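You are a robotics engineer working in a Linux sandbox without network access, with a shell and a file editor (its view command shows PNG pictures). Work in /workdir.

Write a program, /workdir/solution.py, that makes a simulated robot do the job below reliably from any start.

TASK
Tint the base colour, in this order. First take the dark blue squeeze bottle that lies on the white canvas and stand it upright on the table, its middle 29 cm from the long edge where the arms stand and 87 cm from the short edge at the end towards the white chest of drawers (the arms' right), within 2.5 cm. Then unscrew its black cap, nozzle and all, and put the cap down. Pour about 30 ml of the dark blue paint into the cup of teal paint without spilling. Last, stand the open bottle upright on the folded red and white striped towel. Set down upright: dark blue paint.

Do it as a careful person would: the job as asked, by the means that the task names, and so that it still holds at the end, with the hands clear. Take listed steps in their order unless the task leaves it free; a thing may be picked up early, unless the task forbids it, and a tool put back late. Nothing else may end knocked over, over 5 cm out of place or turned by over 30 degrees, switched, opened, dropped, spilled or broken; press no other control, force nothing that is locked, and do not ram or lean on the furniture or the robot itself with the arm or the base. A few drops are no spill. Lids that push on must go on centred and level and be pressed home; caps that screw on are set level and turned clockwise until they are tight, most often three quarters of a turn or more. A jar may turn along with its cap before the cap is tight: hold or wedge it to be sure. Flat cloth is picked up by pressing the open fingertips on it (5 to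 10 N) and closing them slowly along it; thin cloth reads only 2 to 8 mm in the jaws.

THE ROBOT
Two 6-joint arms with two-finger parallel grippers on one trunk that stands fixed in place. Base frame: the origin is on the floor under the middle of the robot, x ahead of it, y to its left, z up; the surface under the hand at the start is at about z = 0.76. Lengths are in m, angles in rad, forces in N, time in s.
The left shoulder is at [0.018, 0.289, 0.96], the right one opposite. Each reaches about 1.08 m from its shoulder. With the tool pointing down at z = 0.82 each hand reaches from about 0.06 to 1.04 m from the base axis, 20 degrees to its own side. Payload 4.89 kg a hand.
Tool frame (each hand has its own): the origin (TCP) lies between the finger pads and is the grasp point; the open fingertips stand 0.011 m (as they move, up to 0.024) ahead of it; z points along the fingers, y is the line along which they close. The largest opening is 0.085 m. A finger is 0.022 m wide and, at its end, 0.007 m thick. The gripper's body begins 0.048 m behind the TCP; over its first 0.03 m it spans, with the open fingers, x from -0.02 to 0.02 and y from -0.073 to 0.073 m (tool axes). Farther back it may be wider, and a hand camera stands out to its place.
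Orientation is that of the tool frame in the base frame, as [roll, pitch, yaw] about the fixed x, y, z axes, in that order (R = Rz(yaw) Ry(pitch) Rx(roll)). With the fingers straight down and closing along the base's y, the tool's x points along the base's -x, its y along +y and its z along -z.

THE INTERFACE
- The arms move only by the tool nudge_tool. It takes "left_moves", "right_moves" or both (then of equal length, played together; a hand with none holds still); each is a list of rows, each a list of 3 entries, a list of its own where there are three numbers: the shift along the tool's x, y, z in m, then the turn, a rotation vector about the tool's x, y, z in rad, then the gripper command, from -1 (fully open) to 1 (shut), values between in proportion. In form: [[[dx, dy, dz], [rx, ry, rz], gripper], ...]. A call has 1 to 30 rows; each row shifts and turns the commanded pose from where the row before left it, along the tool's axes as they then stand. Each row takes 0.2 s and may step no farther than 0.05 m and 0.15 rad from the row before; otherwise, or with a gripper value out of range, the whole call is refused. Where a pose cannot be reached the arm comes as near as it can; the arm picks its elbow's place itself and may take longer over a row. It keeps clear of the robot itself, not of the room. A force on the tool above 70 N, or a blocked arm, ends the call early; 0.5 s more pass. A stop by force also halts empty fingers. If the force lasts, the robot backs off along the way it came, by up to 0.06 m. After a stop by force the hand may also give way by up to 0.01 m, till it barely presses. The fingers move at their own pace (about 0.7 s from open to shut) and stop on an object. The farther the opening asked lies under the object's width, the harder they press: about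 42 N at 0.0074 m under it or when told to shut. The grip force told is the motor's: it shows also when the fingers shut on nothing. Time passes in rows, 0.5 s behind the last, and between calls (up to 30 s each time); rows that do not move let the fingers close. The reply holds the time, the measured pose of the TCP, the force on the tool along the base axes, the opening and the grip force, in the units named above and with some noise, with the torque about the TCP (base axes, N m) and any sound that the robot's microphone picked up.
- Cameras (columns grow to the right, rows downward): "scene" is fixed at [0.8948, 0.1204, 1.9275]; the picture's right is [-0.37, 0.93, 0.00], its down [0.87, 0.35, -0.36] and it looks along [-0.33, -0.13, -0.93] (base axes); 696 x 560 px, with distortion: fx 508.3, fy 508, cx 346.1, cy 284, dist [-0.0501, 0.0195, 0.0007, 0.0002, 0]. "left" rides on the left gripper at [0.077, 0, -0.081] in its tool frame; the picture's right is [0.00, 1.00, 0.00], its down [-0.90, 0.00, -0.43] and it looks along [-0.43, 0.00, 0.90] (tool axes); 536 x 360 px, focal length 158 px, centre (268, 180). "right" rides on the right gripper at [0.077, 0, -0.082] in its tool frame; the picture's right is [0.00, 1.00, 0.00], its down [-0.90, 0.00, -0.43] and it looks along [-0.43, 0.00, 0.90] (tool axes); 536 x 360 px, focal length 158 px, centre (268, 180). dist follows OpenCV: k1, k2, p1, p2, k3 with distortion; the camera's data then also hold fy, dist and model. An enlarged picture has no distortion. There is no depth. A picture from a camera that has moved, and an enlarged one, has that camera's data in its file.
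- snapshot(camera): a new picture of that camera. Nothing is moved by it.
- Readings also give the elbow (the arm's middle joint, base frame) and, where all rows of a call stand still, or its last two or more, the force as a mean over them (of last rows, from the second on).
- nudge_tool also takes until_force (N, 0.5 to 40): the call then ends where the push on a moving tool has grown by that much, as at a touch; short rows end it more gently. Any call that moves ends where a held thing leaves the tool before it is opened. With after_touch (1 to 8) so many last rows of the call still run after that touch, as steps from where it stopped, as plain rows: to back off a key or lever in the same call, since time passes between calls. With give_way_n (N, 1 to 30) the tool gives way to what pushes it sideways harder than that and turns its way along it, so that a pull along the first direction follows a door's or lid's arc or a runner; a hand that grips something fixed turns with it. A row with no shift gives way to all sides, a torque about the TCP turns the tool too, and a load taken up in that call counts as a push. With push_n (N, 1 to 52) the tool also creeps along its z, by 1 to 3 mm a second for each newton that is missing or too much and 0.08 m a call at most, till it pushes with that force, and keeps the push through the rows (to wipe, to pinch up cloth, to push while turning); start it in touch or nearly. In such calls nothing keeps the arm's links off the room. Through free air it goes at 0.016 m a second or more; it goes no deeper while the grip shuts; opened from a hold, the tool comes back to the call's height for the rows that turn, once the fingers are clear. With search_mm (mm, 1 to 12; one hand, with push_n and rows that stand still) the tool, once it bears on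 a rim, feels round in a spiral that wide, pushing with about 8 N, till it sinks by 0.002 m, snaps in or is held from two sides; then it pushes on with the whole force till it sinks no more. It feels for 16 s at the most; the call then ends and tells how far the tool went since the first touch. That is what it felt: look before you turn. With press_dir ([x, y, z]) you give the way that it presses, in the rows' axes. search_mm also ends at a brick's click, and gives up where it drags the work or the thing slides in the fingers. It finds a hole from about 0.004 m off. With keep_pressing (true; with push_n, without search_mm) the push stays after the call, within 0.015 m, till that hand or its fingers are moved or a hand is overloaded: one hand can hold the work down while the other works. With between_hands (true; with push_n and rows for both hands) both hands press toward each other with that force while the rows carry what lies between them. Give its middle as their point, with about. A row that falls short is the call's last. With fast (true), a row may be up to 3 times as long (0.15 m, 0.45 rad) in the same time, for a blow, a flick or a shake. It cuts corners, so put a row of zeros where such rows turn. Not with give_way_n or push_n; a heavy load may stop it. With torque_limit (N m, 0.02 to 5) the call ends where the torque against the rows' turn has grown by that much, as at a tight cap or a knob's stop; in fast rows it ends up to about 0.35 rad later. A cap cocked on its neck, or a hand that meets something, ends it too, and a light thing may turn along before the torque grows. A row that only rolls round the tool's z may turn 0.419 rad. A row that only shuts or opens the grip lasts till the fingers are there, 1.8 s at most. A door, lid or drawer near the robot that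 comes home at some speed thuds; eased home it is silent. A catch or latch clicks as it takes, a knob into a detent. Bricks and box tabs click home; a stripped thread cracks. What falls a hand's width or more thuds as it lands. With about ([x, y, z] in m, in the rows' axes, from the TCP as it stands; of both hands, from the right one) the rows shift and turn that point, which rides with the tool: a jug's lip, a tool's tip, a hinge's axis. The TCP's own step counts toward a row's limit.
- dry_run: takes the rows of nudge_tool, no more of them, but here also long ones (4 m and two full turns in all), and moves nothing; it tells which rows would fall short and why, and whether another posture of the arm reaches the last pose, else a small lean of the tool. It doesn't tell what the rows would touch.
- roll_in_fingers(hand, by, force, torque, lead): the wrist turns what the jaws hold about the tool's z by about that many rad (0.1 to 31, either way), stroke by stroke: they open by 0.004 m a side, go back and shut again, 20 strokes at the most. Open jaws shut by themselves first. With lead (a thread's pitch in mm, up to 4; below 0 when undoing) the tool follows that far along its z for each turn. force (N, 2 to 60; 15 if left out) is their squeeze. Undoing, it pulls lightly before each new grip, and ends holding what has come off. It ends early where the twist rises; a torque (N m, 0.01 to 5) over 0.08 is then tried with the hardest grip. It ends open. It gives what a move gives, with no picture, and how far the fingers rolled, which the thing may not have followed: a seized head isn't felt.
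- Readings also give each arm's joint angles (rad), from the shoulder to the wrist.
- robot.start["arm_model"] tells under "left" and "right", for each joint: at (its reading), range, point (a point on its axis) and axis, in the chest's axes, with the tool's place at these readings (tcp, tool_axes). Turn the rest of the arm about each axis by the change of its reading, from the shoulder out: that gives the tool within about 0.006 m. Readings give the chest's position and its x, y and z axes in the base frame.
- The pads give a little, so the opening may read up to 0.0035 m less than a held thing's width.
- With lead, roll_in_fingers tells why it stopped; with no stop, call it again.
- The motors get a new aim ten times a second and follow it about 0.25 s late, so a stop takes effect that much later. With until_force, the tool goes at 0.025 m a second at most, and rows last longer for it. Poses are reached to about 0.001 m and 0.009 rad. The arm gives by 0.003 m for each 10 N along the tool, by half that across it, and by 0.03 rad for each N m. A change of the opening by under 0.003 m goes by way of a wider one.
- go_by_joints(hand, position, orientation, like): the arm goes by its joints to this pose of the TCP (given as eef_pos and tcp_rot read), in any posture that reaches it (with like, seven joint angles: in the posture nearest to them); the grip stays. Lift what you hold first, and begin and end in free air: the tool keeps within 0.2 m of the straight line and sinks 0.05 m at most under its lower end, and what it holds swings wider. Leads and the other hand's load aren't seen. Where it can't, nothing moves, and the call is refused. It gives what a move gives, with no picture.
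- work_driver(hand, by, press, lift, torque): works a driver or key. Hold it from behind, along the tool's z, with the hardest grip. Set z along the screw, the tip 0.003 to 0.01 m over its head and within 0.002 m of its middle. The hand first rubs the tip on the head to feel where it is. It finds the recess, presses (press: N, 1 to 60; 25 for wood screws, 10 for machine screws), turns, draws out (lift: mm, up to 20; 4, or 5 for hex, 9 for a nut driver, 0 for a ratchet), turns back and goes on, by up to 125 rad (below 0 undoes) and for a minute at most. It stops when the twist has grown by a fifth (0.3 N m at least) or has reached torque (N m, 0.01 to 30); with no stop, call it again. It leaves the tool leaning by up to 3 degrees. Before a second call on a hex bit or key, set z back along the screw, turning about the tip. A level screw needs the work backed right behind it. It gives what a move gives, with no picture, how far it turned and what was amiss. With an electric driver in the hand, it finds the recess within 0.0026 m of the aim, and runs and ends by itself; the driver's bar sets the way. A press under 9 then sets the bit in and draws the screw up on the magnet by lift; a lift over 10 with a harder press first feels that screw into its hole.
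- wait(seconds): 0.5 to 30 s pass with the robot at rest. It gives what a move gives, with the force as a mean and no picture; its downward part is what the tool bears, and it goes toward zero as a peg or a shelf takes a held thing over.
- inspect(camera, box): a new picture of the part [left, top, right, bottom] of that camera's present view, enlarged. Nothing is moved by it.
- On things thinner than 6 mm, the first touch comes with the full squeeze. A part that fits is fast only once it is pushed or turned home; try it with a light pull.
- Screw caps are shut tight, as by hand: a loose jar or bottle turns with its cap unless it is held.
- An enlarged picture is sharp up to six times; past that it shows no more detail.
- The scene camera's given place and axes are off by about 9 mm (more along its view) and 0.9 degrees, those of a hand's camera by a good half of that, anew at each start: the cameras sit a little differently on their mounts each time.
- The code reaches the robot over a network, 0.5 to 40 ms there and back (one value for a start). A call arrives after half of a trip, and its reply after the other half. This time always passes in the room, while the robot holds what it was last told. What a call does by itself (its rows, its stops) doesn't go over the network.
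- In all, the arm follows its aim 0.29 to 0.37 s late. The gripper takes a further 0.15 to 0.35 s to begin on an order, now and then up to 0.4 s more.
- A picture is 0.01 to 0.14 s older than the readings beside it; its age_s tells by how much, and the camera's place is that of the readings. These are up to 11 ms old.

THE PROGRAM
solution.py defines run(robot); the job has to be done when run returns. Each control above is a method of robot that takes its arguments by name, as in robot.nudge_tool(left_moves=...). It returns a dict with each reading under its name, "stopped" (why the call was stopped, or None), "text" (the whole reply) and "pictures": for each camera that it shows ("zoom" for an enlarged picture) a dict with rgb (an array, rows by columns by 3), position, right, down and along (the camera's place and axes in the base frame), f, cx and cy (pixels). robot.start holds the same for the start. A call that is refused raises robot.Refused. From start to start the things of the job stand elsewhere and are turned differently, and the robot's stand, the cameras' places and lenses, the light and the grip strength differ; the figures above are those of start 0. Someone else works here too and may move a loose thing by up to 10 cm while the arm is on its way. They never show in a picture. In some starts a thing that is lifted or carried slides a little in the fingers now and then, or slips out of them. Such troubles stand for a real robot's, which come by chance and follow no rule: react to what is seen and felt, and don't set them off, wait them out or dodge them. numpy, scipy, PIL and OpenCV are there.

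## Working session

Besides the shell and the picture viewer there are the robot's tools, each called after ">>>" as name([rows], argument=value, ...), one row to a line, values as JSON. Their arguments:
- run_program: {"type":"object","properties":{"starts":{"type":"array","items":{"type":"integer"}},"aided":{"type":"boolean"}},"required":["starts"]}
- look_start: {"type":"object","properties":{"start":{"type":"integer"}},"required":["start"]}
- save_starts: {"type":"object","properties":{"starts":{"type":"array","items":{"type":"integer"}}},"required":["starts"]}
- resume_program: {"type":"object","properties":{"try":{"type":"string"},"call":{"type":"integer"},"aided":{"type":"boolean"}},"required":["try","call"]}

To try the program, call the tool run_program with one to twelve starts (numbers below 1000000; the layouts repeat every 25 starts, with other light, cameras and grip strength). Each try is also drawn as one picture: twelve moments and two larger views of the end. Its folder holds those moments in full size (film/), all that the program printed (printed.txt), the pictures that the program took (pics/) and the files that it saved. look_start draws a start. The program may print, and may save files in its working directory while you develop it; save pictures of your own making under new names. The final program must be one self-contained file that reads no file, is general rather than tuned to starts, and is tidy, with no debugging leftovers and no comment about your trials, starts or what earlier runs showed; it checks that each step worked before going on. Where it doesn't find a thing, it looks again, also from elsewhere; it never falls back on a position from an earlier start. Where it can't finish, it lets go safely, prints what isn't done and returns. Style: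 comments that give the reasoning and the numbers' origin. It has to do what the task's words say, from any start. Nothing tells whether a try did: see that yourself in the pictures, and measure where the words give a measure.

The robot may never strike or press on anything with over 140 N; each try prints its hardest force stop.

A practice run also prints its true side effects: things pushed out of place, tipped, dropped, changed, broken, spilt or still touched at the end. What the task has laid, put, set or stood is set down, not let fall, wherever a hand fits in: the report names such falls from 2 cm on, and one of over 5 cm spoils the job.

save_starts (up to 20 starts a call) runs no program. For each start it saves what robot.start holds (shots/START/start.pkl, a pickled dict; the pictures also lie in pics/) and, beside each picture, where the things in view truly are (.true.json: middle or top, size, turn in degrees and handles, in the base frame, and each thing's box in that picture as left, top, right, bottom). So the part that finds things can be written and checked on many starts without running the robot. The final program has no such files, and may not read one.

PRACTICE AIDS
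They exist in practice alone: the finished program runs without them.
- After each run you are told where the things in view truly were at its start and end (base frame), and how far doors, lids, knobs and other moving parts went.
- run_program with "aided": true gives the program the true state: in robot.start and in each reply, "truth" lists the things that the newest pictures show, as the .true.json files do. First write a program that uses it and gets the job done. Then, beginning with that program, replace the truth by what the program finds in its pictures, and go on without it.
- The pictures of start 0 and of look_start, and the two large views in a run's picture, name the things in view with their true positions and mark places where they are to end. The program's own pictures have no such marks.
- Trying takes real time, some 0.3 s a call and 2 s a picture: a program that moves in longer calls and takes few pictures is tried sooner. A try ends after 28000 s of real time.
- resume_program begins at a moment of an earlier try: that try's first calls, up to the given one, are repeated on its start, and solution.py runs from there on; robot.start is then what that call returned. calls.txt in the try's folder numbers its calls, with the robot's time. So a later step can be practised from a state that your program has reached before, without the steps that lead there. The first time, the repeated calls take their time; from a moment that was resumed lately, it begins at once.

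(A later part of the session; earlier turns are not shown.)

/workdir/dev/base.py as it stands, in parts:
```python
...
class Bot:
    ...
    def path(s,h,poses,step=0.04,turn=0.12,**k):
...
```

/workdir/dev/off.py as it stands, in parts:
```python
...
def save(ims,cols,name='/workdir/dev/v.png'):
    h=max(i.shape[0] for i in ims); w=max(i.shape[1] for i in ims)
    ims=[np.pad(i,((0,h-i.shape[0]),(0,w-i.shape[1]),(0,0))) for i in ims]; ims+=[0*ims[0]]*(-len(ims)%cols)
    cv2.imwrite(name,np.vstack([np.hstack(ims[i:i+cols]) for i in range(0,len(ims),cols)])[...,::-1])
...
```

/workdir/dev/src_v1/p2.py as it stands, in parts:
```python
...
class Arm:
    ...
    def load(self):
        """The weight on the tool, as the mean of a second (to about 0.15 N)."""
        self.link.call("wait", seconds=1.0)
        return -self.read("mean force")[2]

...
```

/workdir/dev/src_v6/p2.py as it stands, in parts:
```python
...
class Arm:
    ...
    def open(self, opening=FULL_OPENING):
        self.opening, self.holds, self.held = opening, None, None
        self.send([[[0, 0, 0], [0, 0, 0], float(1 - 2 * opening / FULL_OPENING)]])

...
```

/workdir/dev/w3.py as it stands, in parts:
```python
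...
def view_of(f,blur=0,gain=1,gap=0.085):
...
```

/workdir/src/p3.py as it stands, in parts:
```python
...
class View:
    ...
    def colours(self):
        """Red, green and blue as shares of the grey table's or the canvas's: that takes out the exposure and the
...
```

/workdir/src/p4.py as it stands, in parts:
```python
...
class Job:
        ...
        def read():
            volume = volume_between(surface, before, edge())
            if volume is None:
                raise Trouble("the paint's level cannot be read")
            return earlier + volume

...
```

```bash
cd /workdir; cat > dev/w9.py <<'E'
__name__='x'
exec(open('/workdir/dev/w3.py').read())
cams=pickle.load(open('/workdir/dev/cams.pkl','rb'))
def variants(n,c):
    b,_,s,_=cams[n][c]; sig=0.4/s if s<0.9 else 0.2; add=np.sqrt(max(1.25**2-sig**2,0))
    return [(0,1),(add,232/b),(add,135/b),(0,232/b)]
ims=[]
for f in('033_start437/pics/022','026_start309/pics/022','026_start324/pics/022','026_start311/pics/022'):
    n=int(f.split('start')[1].split('/')[0]); f='/workdir/runs/'+f+'_zoom.png'
    if not os.path.exists(f): continue
    for var in(0,1,3):
        v=view_of(f,*variants(n,2)[var]); c=v.colours(); ref=(cv2.GaussianBlur(v.rgb,(0,0),0.8)[100,100]/c[:,100,100])
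        print(f[14:],var,np.round(variants(n,2)[var],2),ref.round(0)); ims.append(v.rgb.astype(np.uint8))
save([cv2.resize(i,None,fx=0.7,fy=0.7) for i in ims],3)
E
python3 dev/w9.py
```

```text
033_start437/pics/022_zoom.png 0 [0 1] [155. 152. 151.]
033_start437/pics/022_zoom.png 1 [0.98 1.35] [163. 161. 153.]
033_start437/pics/022_zoom.png 3 [0.   1.35] [164. 162. 154.]
026_start309/pics/022_zoom.png 0 [0 1] [231. 237. 243.]
026_start309/pics/022_zoom.png 1 [0.85 1.29] [163. 162. 163.]
026_start309/pics/022_zoom.png 3 [0.   1.29] [162. 161. 162.]
026_start311/pics/022_zoom.png 0 [0 1] [169. 169. 166.]
026_start311/pics/022_zoom.png 1 [1.05 1.26] [205. 204. 199.]
026_start311/pics/022_zoom.png 3 [0.   1.26] [204. 204. 199.]
```

View /workdir/dev/v.png

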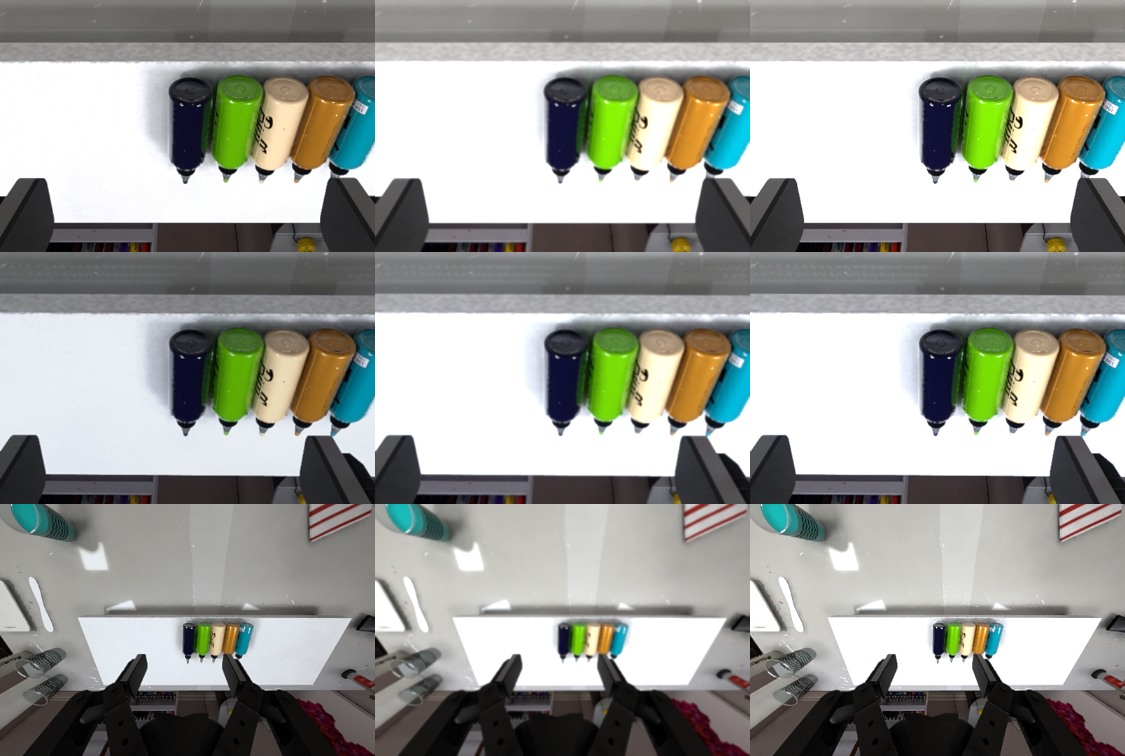

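```bash
cd /workdir; cp solution.py dev/solution_v7.py; rm -rf dev/src_v7; cp -r src dev/src_v7; cat dev/d5.py | head -30; timeout 300 python3 dev/d5.py 2>&1 | tail -30 | cut -c1-150
```

```text
exec(open('/workdir/dev/off.py').read())
import inspect
src=open('/workdir/src/p3.py').read(); src=src[src.index('def find_cap'):src.index('def navy_blobs')].replace('    if score.max() < 0.5','    S[0]=score.max()\n    if score.max() < 0.5'); S=[0]; exec(src)
neg=[]
for p in sorted(sum((glob.glob(g) for g in sys.argv[1:]),[])):
    d=load(p); v=d['v']; R=d['R']
    if R.cup is None or d['arm'] is None: continue
    if not ('seen' in d['who'] or 'locate' in d['who'] or 'glance' in d['who'] or 'spot' in d['who'] or 'pick_up_cap' in d['who']): continue
    for h,b in d['held'].items():
        if b: R.bottle=Bottle(*b).in_base(pose_of(d['read'],h))
    if R.bottle: v.robot[v.cover(rings(*R.bottle, BODY + (0, 0.004)))] = 0
    r=find_cap(v,R); t=d['truth'] and thing(d['truth'],'dark blue paint bottle cap')
    if r is not None and R.cap is not None and apart(r[0],R.cap)<0.03: continue
    if 'seen' in d['who'] or r is not None:
        print(p[-21:],d['who'],round(float(S[0]),2),r and (r[0][:2].round(3),round(np.degrees(r[1]))), t and (t['centre'],t['yaw']+90,t['tilt']), R.cap is not None and R.cap[:2].round(3), int(v.f))
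    else: neg.append(round(float(S[0]),2))
print(sorted(neg)[-15:],len(neg))
[] 0
```

>>> run_program(starts=[609,1006,1002,1012,1062,1075,1016,1009], aided=false)

```text
start 609: the program ran to its end; ended at 208 s after 147 calls; force stops 0; side effects: none; picture: runs/040_start609/film.png
truly, at the start (base frame, m): dark blue paint bottle middle [0.876, -0.041, 0.87], turned -92.0 degrees; table middle top [0.705, 0.05, 0.76], turned -90.0 degrees; paint cup middle [0.435, -0.287, 0.816], turned 33.0 degrees; folded tea towel middle [0.573, 0.16, 0.768], turned -166.0 degrees; teal paint bottle middle [0.874, 0.142, 0.87], turned -91.0 degrees; gold paint bottle middle [0.873, 0.097, 0.87], turned -91.0 degrees; stand cup middle [0.837, -0.375, 0.786], turned -10.0 degrees; cream paint bottle middle [0.874, 0.053, 0.87], turned -91.0 degrees; green paint bottle middle [0.873, 0.009, 0.87], turned -91.0 degrees
truly, at the end (base frame, m): dark blue paint bottle middle [0.57, 0.159, 0.837], turned -17.0 degrees; table middle top [0.705, 0.05, 0.76], turned -90.0 degrees; paint cup middle [0.435, -0.287, 0.816], turned 33.0 degrees; folded tea towel middle [0.573, 0.16, 0.768], turned -166.0 degrees; cream paint bottle middle [0.874, 0.053, 0.87], turned -91.0 degrees; gold paint bottle middle [0.873, 0.097, 0.87], turned -91.0 degrees; green paint bottle middle [0.873, 0.009, 0.87], turned -91.0 degrees; dark blue paint bottle nozzle middle [0.694, 0.253, 0.785], turned to 0.0 degrees (shut 0.0, open 180.0); teal paint bottle middle [0.874, 0.142, 0.87], turned -91.0 degrees; dark blue paint bottle cap middle [0.694, 0.253, 0.767], turned -27.0 degrees; cream paint bottle cap middle [0.931, 0.052, 0.87], turned -91.0 degrees; gold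 paint bottle cap middle [0.93, 0.096, 0.87], turned -91.0 degrees; green paint bottle cap middle [0.93, 0.008, 0.87], turned -91.0 degrees; teal paint bottle cap middle [0.931, 0.141, 0.87], turned -91.0 degrees; cream paint bottle nozzle middle [0.95, 0.052, 0.87], turned to 0.0 degrees (shut 0.0, open 180.0); gold paint bottle nozzle middle [0.948, 0.096, 0.87], turned to 0.0 degrees (shut 0.0, open 180.0)
truly, parts that move: white paint scale tare button slides from 0 (shut) to 2 (open) mm: -0 at the start, -0 to -0 on the way, -0 at the end; teal paint bottle nozzle turns from 0 (shut) to 180 (open) degrees: 0 at the start, 0 to 0 on the way, 0 at the end; gold paint bottle nozzle turns from 0 (shut) to 180 (open) degrees: -0 at the start, -0 to -0 on the way, 0 at the end; dark blue paint bottle nozzle turns from 0 (shut) to 180 (open) degrees: 0 at the start, 0 to 0 on the way, 0 at the end; green paint bottle nozzle turns from 0 (shut) to 180 (open) degrees: 0 at the start, 0 to 0 on the way, 0 at the end; cream paint bottle nozzle turns from 0 (shut) to 180 (open) degrees: 0 at the start, 0 to 0 on the way, 0 at the end
The bottle stands at x 0.666, y 0.002: 0.291 m from the long edge and 0.869 m from the short one.
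Done; about 32 ml were poured.

start 1006: the program ran to its end; ended at 201 s after 149 calls; force stops 0; side effects: none; picture: runs/040_start1006/film.png
truly, at the start (base frame, m): dark blue paint bottle middle [0.876, -0.091, 0.87], turned -92.0 degrees; table middle top [0.705, 0.0, 0.76], turned -90.0 degrees; paint cup middle [0.424, -0.395, 0.816], turned 27.0 degrees; folded tea towel middle [0.455, 0.09, 0.768], turned -11.0 degrees
truly, at the end (base frame, m): dark blue paint bottle middle [0.455, 0.087, 0.837], turned -20.0 degrees; table middle top [0.705, 0.0, 0.76], turned -90.0 degrees; paint cup middle [0.424, -0.395, 0.816], turned 27.0 degrees; folded tea towel middle [0.455, 0.09, 0.768], turned -11.0 degrees; dark blue paint bottle nozzle middle [0.694, 0.081, 0.785], turned to 0.0 degrees (shut 0.0, open 180.0); dark blue paint bottle cap middle [0.694, 0.081, 0.767], turned -30.0 degrees; green paint bottle middle [0.873, -0.041, 0.87], turned -91.0 degrees; cream paint bottle middle [0.874, 0.003, 0.87], turned -91.0 degrees; gold paint bottle middle [0.873, 0.047, 0.87], turned -91.0 degrees; teal paint bottle middle [0.874, 0.092, 0.87], turned -91.0 degrees
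truly, parts that move: white paint scale tare button slides from 0 (shut) to 2 (open) mm: -0 at the start, -0 to -0 on the way, -0 at the end; dark blue paint bottle nozzle turns from 0 (shut) to 180 (open) degrees: 0 at the start, 0 to 0 on the way, 0 at the end; green paint bottle nozzle turns from 0 (shut) to 180 (open) degrees: 0 at the start, 0 to 0 on the way, 0 at the end; cream paint bottle nozzle turns from 0 (shut) to 180 (open) degrees: 0 at the start, 0 to 0 on the way, 0 at the end; gold paint bottle nozzle turns from 0 (shut) to 180 (open) degrees: -0 at the start, -0 to -0 on the way, 0 at the end; teal paint bottle nozzle turns from 0 (shut) to 180 (open) degrees: 0 at the start, 0 to 0 on the way, 0 at the end
The bottle stands at x 0.664, y -0.044: 0.290 m from the long edge and 0.874 m from the short one.
Done; about 29 ml were poured.

start 1002: the program ran to its end; ended at 218 s after 151 calls; force stops 0; side effects: none; picture: runs/040_start1002/film.png
truly, at the start (base frame, m): dark blue paint bottle middle [0.926, -0.041, 0.87], turned -92.0 degrees; table middle top [0.755, 0.05, 0.76], turned -90.0 degrees; paint cup middle [0.662, -0.231, 0.816], turned -15.0 degrees; folded tea towel middle [0.535, 0.322, 0.768], turned 99.0 degrees; stand cup middle [0.887, -0.375, 0.786], turned -10.0 degrees
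truly, at the end (base frame, m): dark blue paint bottle middle [0.533, 0.32, 0.837], turned -126.0 degrees; table middle top [0.755, 0.05, 0.76], turned -90.0 degrees; paint cup middle [0.662, -0.231, 0.816], turned -15.0 degrees; folded tea towel middle [0.535, 0.322, 0.768], turned 99.0 degrees; dark blue paint bottle nozzle middle [0.742, 0.132, 0.785], turned to 0.0 degrees (shut 0.0, open 180.0); dark blue paint bottle cap middle [0.742, 0.132, 0.767], turned -90.0 degrees; teal paint bottle middle [0.924, 0.142, 0.87], turned -91.0 degrees; gold paint bottle middle [0.923, 0.098, 0.87], turned -91.0 degrees; cream paint bottle middle [0.924, 0.053, 0.87], turned -91.0 degrees
truly, parts that move: white paint scale tare button slides from 0 (shut) to 2 (open) mm: -0 at the start, -0 to -0 on the way, -0 at the end; dark blue paint bottle nozzle turns from 0 (shut) to 180 (open) degrees: 0 at the start, 0 to 0 on the way, 0 at the end; green paint bottle nozzle turns from 0 (shut) to 180 (open) degrees: 0 at the start, 0 to 0 on the way, 0 at the end; cream paint bottle nozzle turns from 0 (shut) to 180 (open) degrees: 0 at the start, 0 to 0 on the way, 0 at the end; gold paint bottle nozzle turns from 0 (shut) to 180 (open) degrees: -0 at the start, -0 to -0 on the way, 0 at the end; teal paint bottle nozzle turns from 0 (shut) to 180 (open) degrees: 0 at the start, 0 to 0 on the way, 0 at the end
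Trouble: the bottle is not where it was put.
The bottle stands at x 0.717, y 0.007: 0.294 m from the long edge and 0.874 m from the short one.
Done; about 29 ml were poured.

start 1012: the program ran to its end; ended at 217 s after 146 calls; force stops 0; side effects: none; picture: runs/040_start1012/film.png
truly, at the start (base frame, m): dark blue paint bottle middle [0.876, -0.041, 0.87], turned -92.0 degrees; table middle top [0.705, 0.05, 0.76], turned -90.0 degrees; paint cup middle [0.518, -0.316, 0.816], turned 44.0 degrees; folded tea towel middle [0.569, 0.252, 0.768], turned 83.0 degrees
truly, at the end (base frame, m): dark blue paint bottle middle [0.57, 0.248, 0.837], turned -31.0 degrees; table middle top [0.705, 0.05, 0.76], turned -90.0 degrees; paint cup middle [0.518, -0.316, 0.816], turned 44.0 degrees; folded tea towel middle [0.569, 0.252, 0.768], turned 83.0 degrees; dark blue paint bottle nozzle middle [0.694, 0.133, 0.785], turned to 0.0 degrees (shut 0.0, open 180.0); dark blue paint bottle cap middle [0.694, 0.133, 0.767], turned -12.0 degrees; teal paint bottle middle [0.874, 0.142, 0.87], turned -91.0 degrees; gold paint bottle middle [0.873, 0.097, 0.87], turned -91.0 degrees; cream paint bottle middle [0.874, 0.053, 0.87], turned -91.0 degrees; green paint bottle middle [0.873, 0.009, 0.87], turned -91.0 degrees; teal paint bottle cap middle [0.931, 0.141, 0.87], turned -91.0 degrees; gold paint bottle cap middle [0.93, 0.096, 0.87], turned -91.0 degrees; cream paint bottle cap middle [0.931, 0.052, 0.87], turned -91.0 degrees; teal paint bottle nozzle middle [0.949, 0.14, 0.87], turned to 0.0 degrees (shut 0.0, open 180.0); gold paint bottle nozzle middle [0.948, 0.096, 0.87], turned to 0.0 degrees (shut 0.0, open 180.0); green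 paint bottle cap middle [0.93, 0.008, 0.87], turned -91.0 degrees
truly, parts that move: white paint scale tare button slides from 0 (shut) to 2 (open) mm: -0 at the start, -0 to -0 on the way, -0 at the end; teal paint bottle nozzle turns from 0 (shut) to 180 (open) degrees: 0 at the start, 0 to 0 on the way, 0 at the end; gold paint bottle nozzle turns from 0 (shut) to 180 (open) degrees: -0 at the start, -0 to -0 on the way, 0 at the end; dark blue paint bottle nozzle turns from 0 (shut) to 180 (open) degrees: 0 at the start, 0 to 0 on the way, 0 at the end; green paint bottle nozzle turns from 0 (shut) to 180 (open) degrees: 0 at the start, 0 to 0 on the way, 0 at the end; cream paint bottle nozzle turns from 0 (shut) to 180 (open) degrees: 0 at the start, 0 to 0 on the way, 0 at the end
The bottle stands at x 0.665, y 0.006: 0.291 m from the long edge and 0.873 m from the short one.
Done; about 27 ml were poured.

start 1062: the program ran to its end; ended at 207 s after 146 calls; force stops 0; side effects: none; picture: runs/040_start1062/film.png
truly, at the start (base frame, m): dark blue paint bottle middle [0.876, -0.041, 0.87], turned -92.0 degrees; table middle top [0.705, 0.05, 0.76], turned -90.0 degrees; paint cup middle [0.518, -0.316, 0.816], turned 44.0 degrees; folded tea towel middle [0.569, 0.252, 0.768], turned 83.0 degrees; teal paint bottle middle [0.874, 0.142, 0.87], turned -91.0 degrees; gold paint bottle middle [0.873, 0.097, 0.87], turned -91.0 degrees; cream paint bottle middle [0.874, 0.053, 0.87], turned -91.0 degrees; green paint bottle middle [0.873, 0.009, 0.87], turned -91.0 degrees
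truly, at the end (base frame, m): dark blue paint bottle middle [0.568, 0.252, 0.837], turned -33.0 degrees; table middle top [0.705, 0.05, 0.76], turned -90.0 degrees; paint cup middle [0.518, -0.316, 0.816], turned 44.0 degrees; folded tea towel middle [0.569, 0.252, 0.768], turned 83.0 degrees; dark blue paint bottle nozzle middle [0.689, 0.13, 0.785], turned to 0.0 degrees (shut 0.0, open 180.0); dark blue paint bottle cap middle [0.689, 0.13, 0.767], turned -11.0 degrees; teal paint bottle middle [0.874, 0.142, 0.87], turned -91.0 degrees; gold paint bottle middle [0.873, 0.097, 0.87], turned -91.0 degrees; cream paint bottle middle [0.874, 0.053, 0.87], turned -91.0 degrees; green paint bottle middle [0.873, 0.009, 0.87], turned -91.0 degrees; teal paint bottle cap middle [0.931, 0.141, 0.87], turned -91.0 degrees; gold paint bottle cap middle [0.93, 0.096, 0.87], turned -91.0 degrees; cream paint bottle cap middle [0.931, 0.052, 0.87], turned -91.0 degrees; teal paint bottle nozzle middle [0.949, 0.14, 0.87], turned to 0.0 degrees (shut 0.0, open 180.0); gold paint bottle nozzle middle [0.949, 0.096, 0.87], turned to 0.0 degrees (shut 0.0, open 180.0); green paint bottle cap middle [0.93, 0.008, 0.87], turned -91.0 degrees
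truly, parts that move: white paint scale tare button slides from 0 (shut) to 2 (open) mm: -0 at the start, -0 to -0 on the way, -0 at the end; teal paint bottle nozzle turns from 0 (shut) to 180 (open) degrees: 0 at the start, 0 to 0 on the way, 0 at the end; gold paint bottle nozzle turns from 0 (shut) to 180 (open) degrees: -0 at the start, -0 to -0 on the way, 0 at the end; dark blue paint bottle nozzle turns from 0 (shut) to 180 (open) degrees: 0 at the start, 0 to 0 on the way, 0 at the end; green paint bottle nozzle turns from 0 (shut) to 180 (open) degrees: 0 at the start, 0 to 0 on the way, 0 at the end; cream paint bottle nozzle turns from 0 (shut) to 180 (open) degrees: 0 at the start, 0 to 0 on the way, 0 at the end
The bottle stands at x 0.658, y 0.005: 0.289 m from the long edge and 0.876 m from the short one.
Done; about 29 ml were poured.

start 1075: the program ran to its end; ended at 233 s after 163 calls; force stops 0; side effects: none; picture: runs/040_start1075/film.png
truly, at the start (base frame, m): dark blue paint bottle middle [0.926, -0.041, 0.87], turned -92.0 degrees; table middle top [0.755, 0.05, 0.76], turned -90.0 degrees; paint cup middle [0.553, -0.346, 0.816], turned -87.0 degrees; folded tea towel middle [0.65, 0.181, 0.768], turned -136.0 degrees; teal paint bottle middle [0.924, 0.142, 0.87], turned -91.0 degrees; gold paint bottle middle [0.923, 0.097, 0.87], turned -91.0 degrees
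truly, at the end (base frame, m): dark blue paint bottle middle [0.649, 0.181, 0.837], turned -28.0 degrees; table middle top [0.755, 0.05, 0.76], turned -90.0 degrees; paint cup middle [0.553, -0.346, 0.816], turned -87.0 degrees; folded tea towel middle [0.65, 0.181, 0.768], turned -136.0 degrees; gold paint bottle middle [0.923, 0.097, 0.87], turned -91.0 degrees; cream paint bottle middle [0.924, 0.053, 0.87], turned -91.0 degrees; teal paint bottle middle [0.924, 0.142, 0.87], turned -91.0 degrees; green paint bottle middle [0.923, 0.009, 0.87], turned -91.0 degrees; dark blue paint bottle nozzle middle [0.74, 0.314, 0.785], turned to 0.0 degrees (shut 0.0, open 180.0); dark blue paint bottle cap middle [0.74, 0.314, 0.767], turned -1.0 degrees; gold paint bottle cap middle [0.98, 0.096, 0.87], turned -91.0 degrees; cream paint bottle cap middle [0.981, 0.052, 0.87], turned -91.0 degrees; teal paint bottle cap middle [0.981, 0.141, 0.87], turned -91.0 degrees; green paint bottle cap middle [0.98, 0.008, 0.87], turned -91.0 degrees; gold paint bottle nozzle middle [0.998, 0.096, 0.87], turned to 0.0 degrees (shut 0.0, open 180.0); cream paint bottle nozzle middle [0.999, 0.052, 0.87], turned to 0.0 degrees (shut 0.0, open 180.0)
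truly, parts that move: white paint scale tare button slides from 0 (shut) to 2 (open) mm: -0 at the start, -0 to -0 on the way, -0 at the end; teal paint bottle nozzle turns from 0 (shut) to 180 (open) degrees: 0 at the start, 0 to 0 on the way, 0 at the end; gold paint bottle nozzle turns from 0 (shut) to 180 (open) degrees: -0 at the start, -0 to -0 on the way, 0 at the end; dark blue paint bottle nozzle turns from 0 (shut) to 180 (open) degrees: 0 at the start, 0 to 0 on the way, 0 at the end; green paint bottle nozzle turns from 0 (shut) to 180 (open) degrees: 0 at the start, 0 to 0 on the way, 0 at the end; cream paint bottle nozzle turns from 0 (shut) to 180 (open) degrees: 0 at the start, 0 to 0 on the way, 0 at the end
Trouble: the right hand has lost its hold.
The bottle stands at x 0.709, y 0.008: 0.289 m from the long edge and 0.875 m from the short one.
Done; about 28 ml were poured.

start 1016: the program ran to its end; ended at 217 s after 146 calls; force stops 0; side effects: none; picture: runs/040_start1016/film.png
truly, at the start (base frame, m): dark blue paint bottle middle [0.876, 0.01, 0.87], turned -92.0 degrees; table middle top [0.705, 0.1, 0.76], turned -90.0 degrees; paint cup middle [0.498, -0.357, 0.816], turned -27.0 degrees; folded tea towel middle [0.627, 0.334, 0.768], turned 62.0 degrees; teal paint bottle middle [0.874, 0.192, 0.87], turned -91.0 degrees; gold paint bottle middle [0.873, 0.148, 0.87], turned -91.0 degrees; cream paint bottle middle [0.874, 0.103, 0.87], turned -91.0 degrees; teal paint bottle cap middle [0.931, 0.191, 0.87], turned -91.0 degrees; teal paint bottle nozzle middle [0.949, 0.19, 0.87], turned to 0.0 degrees (shut 0.0, open 180.0); green paint bottle middle [0.873, 0.059, 0.87], turned -91.0 degrees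; gold paint bottle cap middle [0.93, 0.146, 0.87], turned -91.0 degrees; gold paint bottle nozzle middle [0.948, 0.146, 0.87], turned to -0.0 degrees (shut 0.0, open 180.0)
truly, at the end (base frame, m): dark blue paint bottle middle [0.628, 0.334, 0.837], turned -30.0 degrees; table middle top [0.705, 0.1, 0.76], turned -90.0 degrees; paint cup middle [0.498, -0.357, 0.816], turned -27.0 degrees; folded tea towel middle [0.627, 0.334, 0.768], turned 62.0 degrees; dark blue paint bottle nozzle middle [0.693, 0.182, 0.785], turned to 0.0 degrees (shut 0.0, open 180.0); dark blue paint bottle cap middle [0.693, 0.182, 0.767], turned 1.0 degrees; teal paint bottle middle [0.874, 0.192, 0.87], turned -91.0 degrees; gold paint bottle middle [0.873, 0.148, 0.87], turned -91.0 degrees; cream paint bottle middle [0.874, 0.103, 0.87], turned -91.0 degrees; green paint bottle middle [0.873, 0.059, 0.87], turned -91.0 degrees; teal paint bottle cap middle [0.931, 0.191, 0.87], turned -91.0 degrees; gold paint bottle cap middle [0.93, 0.146, 0.87], turned -91.0 degrees; teal paint bottle nozzle middle [0.949, 0.19, 0.87], turned to 0.0 degrees (shut 0.0, open 180.0); gold paint bottle nozzle middle [0.948, 0.146, 0.87], turned to 0.0 degrees (shut 0.0, open 180.0); cream paint bottle cap middle [0.931, 0.102, 0.87], turned -91.0 degrees; cream paint bottle nozzle middle [0.949, 0.102, 0.87], turned to 0.0 degrees (shut 0.0, open 180.0)
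truly, parts that move: teal paint bottle nozzle turns from 0 (shut) to 180 (open) degrees: 0 at the start, 0 to 0 on the way, 0 at the end; gold paint bottle nozzle turns from 0 (shut) to 180 (open) degrees: -0 at the start, -0 to -0 on the way, 0 at the end; white paint scale tare button slides from 0 (shut) to 2 (open) mm: -0 at the start, -0 to -0 on the way, -0 at the end; dark blue paint bottle nozzle turns from 0 (shut) to 180 (open) degrees: 0 at the start, 0 to 0 on the way, 0 at the end; green paint bottle nozzle turns from 0 (shut) to 180 (open) degrees: 0 at the start, 0 to 0 on the way, 0 at the end; cream paint bottle nozzle turns from 0 (shut) to 180 (open) degrees: 0 at the start, 0 to 0 on the way, 0 at the end
The bottle stands at x 0.663, y 0.056: 0.290 m from the long edge and 0.874 m from the short one.
Done; about 28 ml were poured.

start 1009: the program ran to its end; ended at 207 s after 147 calls; force stops 0; side effects: none; picture: runs/040_start1009/film.png
truly, at the start (base frame, m): dark blue paint bottle middle [0.876, -0.041, 0.87], turned -92.0 degrees; table middle top [0.705, 0.05, 0.76], turned -90.0 degrees; paint cup middle [0.435, -0.287, 0.816], turned 33.0 degrees; folded tea towel middle [0.573, 0.16, 0.768], turned -166.0 degrees; stand cup middle [0.837, -0.375, 0.786], turned -10.0 degrees; teal paint bottle middle [0.874, 0.142, 0.87], turned -91.0 degrees
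truly, at the end (base frame, m): dark blue paint bottle middle [0.568, 0.163, 0.837], turned -18.0 degrees; table middle top [0.705, 0.05, 0.76], turned -90.0 degrees; paint cup middle [0.435, -0.287, 0.816], turned 33.0 degrees; folded tea towel middle [0.573, 0.16, 0.768], turned -166.0 degrees; cream paint bottle middle [0.874, 0.053, 0.87], turned -91.0 degrees; gold paint bottle middle [0.873, 0.097, 0.87], turned -91.0 degrees; dark blue paint bottle nozzle middle [0.696, 0.251, 0.785], turned to 0.0 degrees (shut 0.0, open 180.0); green paint bottle middle [0.873, 0.009, 0.87], turned -91.0 degrees; teal paint bottle middle [0.874, 0.142, 0.87], turned -91.0 degrees; dark blue paint bottle cap middle [0.696, 0.251, 0.767], turned -28.0 degrees; cream paint bottle cap middle [0.931, 0.052, 0.87], turned -91.0 degrees; gold paint bottle cap middle [0.93, 0.096, 0.87], turned -91.0 degrees; green paint bottle cap middle [0.93, 0.008, 0.87], turned -91.0 degrees; teal paint bottle cap middle [0.931, 0.141, 0.87], turned -91.0 degrees; cream paint bottle nozzle middle [0.949, 0.052, 0.87], turned to 0.0 degrees (shut 0.0, open 180.0); gold paint bottle nozzle middle [0.948, 0.096, 0.87], turned to 0.0 degrees (shut 0.0, open 180.0)
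truly, parts that move: white paint scale tare button slides from 0 (shut) to 2 (open) mm: -0 at the start, -0 to -0 on the way, -0 at the end; teal paint bottle nozzle turns from 0 (shut) to 180 (open) degrees: 0 at the start, 0 to 0 on the way, 0 at the end; gold paint bottle nozzle turns from 0 (shut) to 180 (open) degrees: -0 at the start, -0 to -0 on the way, 0 at the end; dark blue paint bottle nozzle turns from 0 (shut) to 180 (open) degrees: 0 at the start, 0 to 0 on the way, 0 at the end; green paint bottle nozzle turns from 0 (shut) to 180 (open) degrees: 0 at the start, 0 to 0 on the way, 0 at the end; cream paint bottle nozzle turns from 0 (shut) to 180 (open) degrees: 0 at the start, 0 to 0 on the way, 0 at the end
The bottle stands at x 0.667, y 0.002: 0.291 m from the long edge and 0.869 m from the short one.
Done; about 31 ml were poured.
```

```bash
cd /workdir; sed -n 28,52p runs/040_start1002/calls.txt | tr '\n' ';'; python3 - <<'E'
from PIL import Image
import glob
fs=sorted(glob.glob('runs/040_start1002/pics/*_zoom.png'))[12:24]
W,H=402,270
m=Image.new('RGB',(W*4,H*3))
for i,f in enumerate(fs):
    im=Image.open(f); print(f[-12:],end=' '); im.thumbnail((W,H)); m.paste(im,((i%4)*W,(i//4)*H))
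m.save('dev/v.png')
E
```

```text
28 32.0 s nudge_tool;29 34.1 s nudge_tool;30 36.3 s nudge_tool;31 38.0 s nudge_tool;32 39.7 s nudge_tool;33 45.0 s nudge_tool;34 45.1 s inspect;35 48.4 s nudge_tool;36 49.7 s nudge_tool;37 51.2 s nudge_tool;38 51.3 s inspect;39 52.8 s nudge_tool;40 55.3 s nudge_tool;41 56.6 s nudge_tool;42 58.9 s nudge_tool;43 59.0 s inspect;44 59.2 s inspect;45 59.8 s inspect;46 59.9 s inspect;47 62.6 s nudge_tool;48 62.6 s inspect;49 63.9 s nudge_tool;50 64.8 s nudge_tool;51 66.9 s nudge_tool;52 69.1 s nudge_tool;028_zoom.png 031_zoom.png 041_zoom.png 046_zoom.png 052_zoom.png 053_zoom.png 054_zoom.png 055_zoom.png 058_zoom.png 067_zoom.png 072_zoom.png 073_zoom.png 
```

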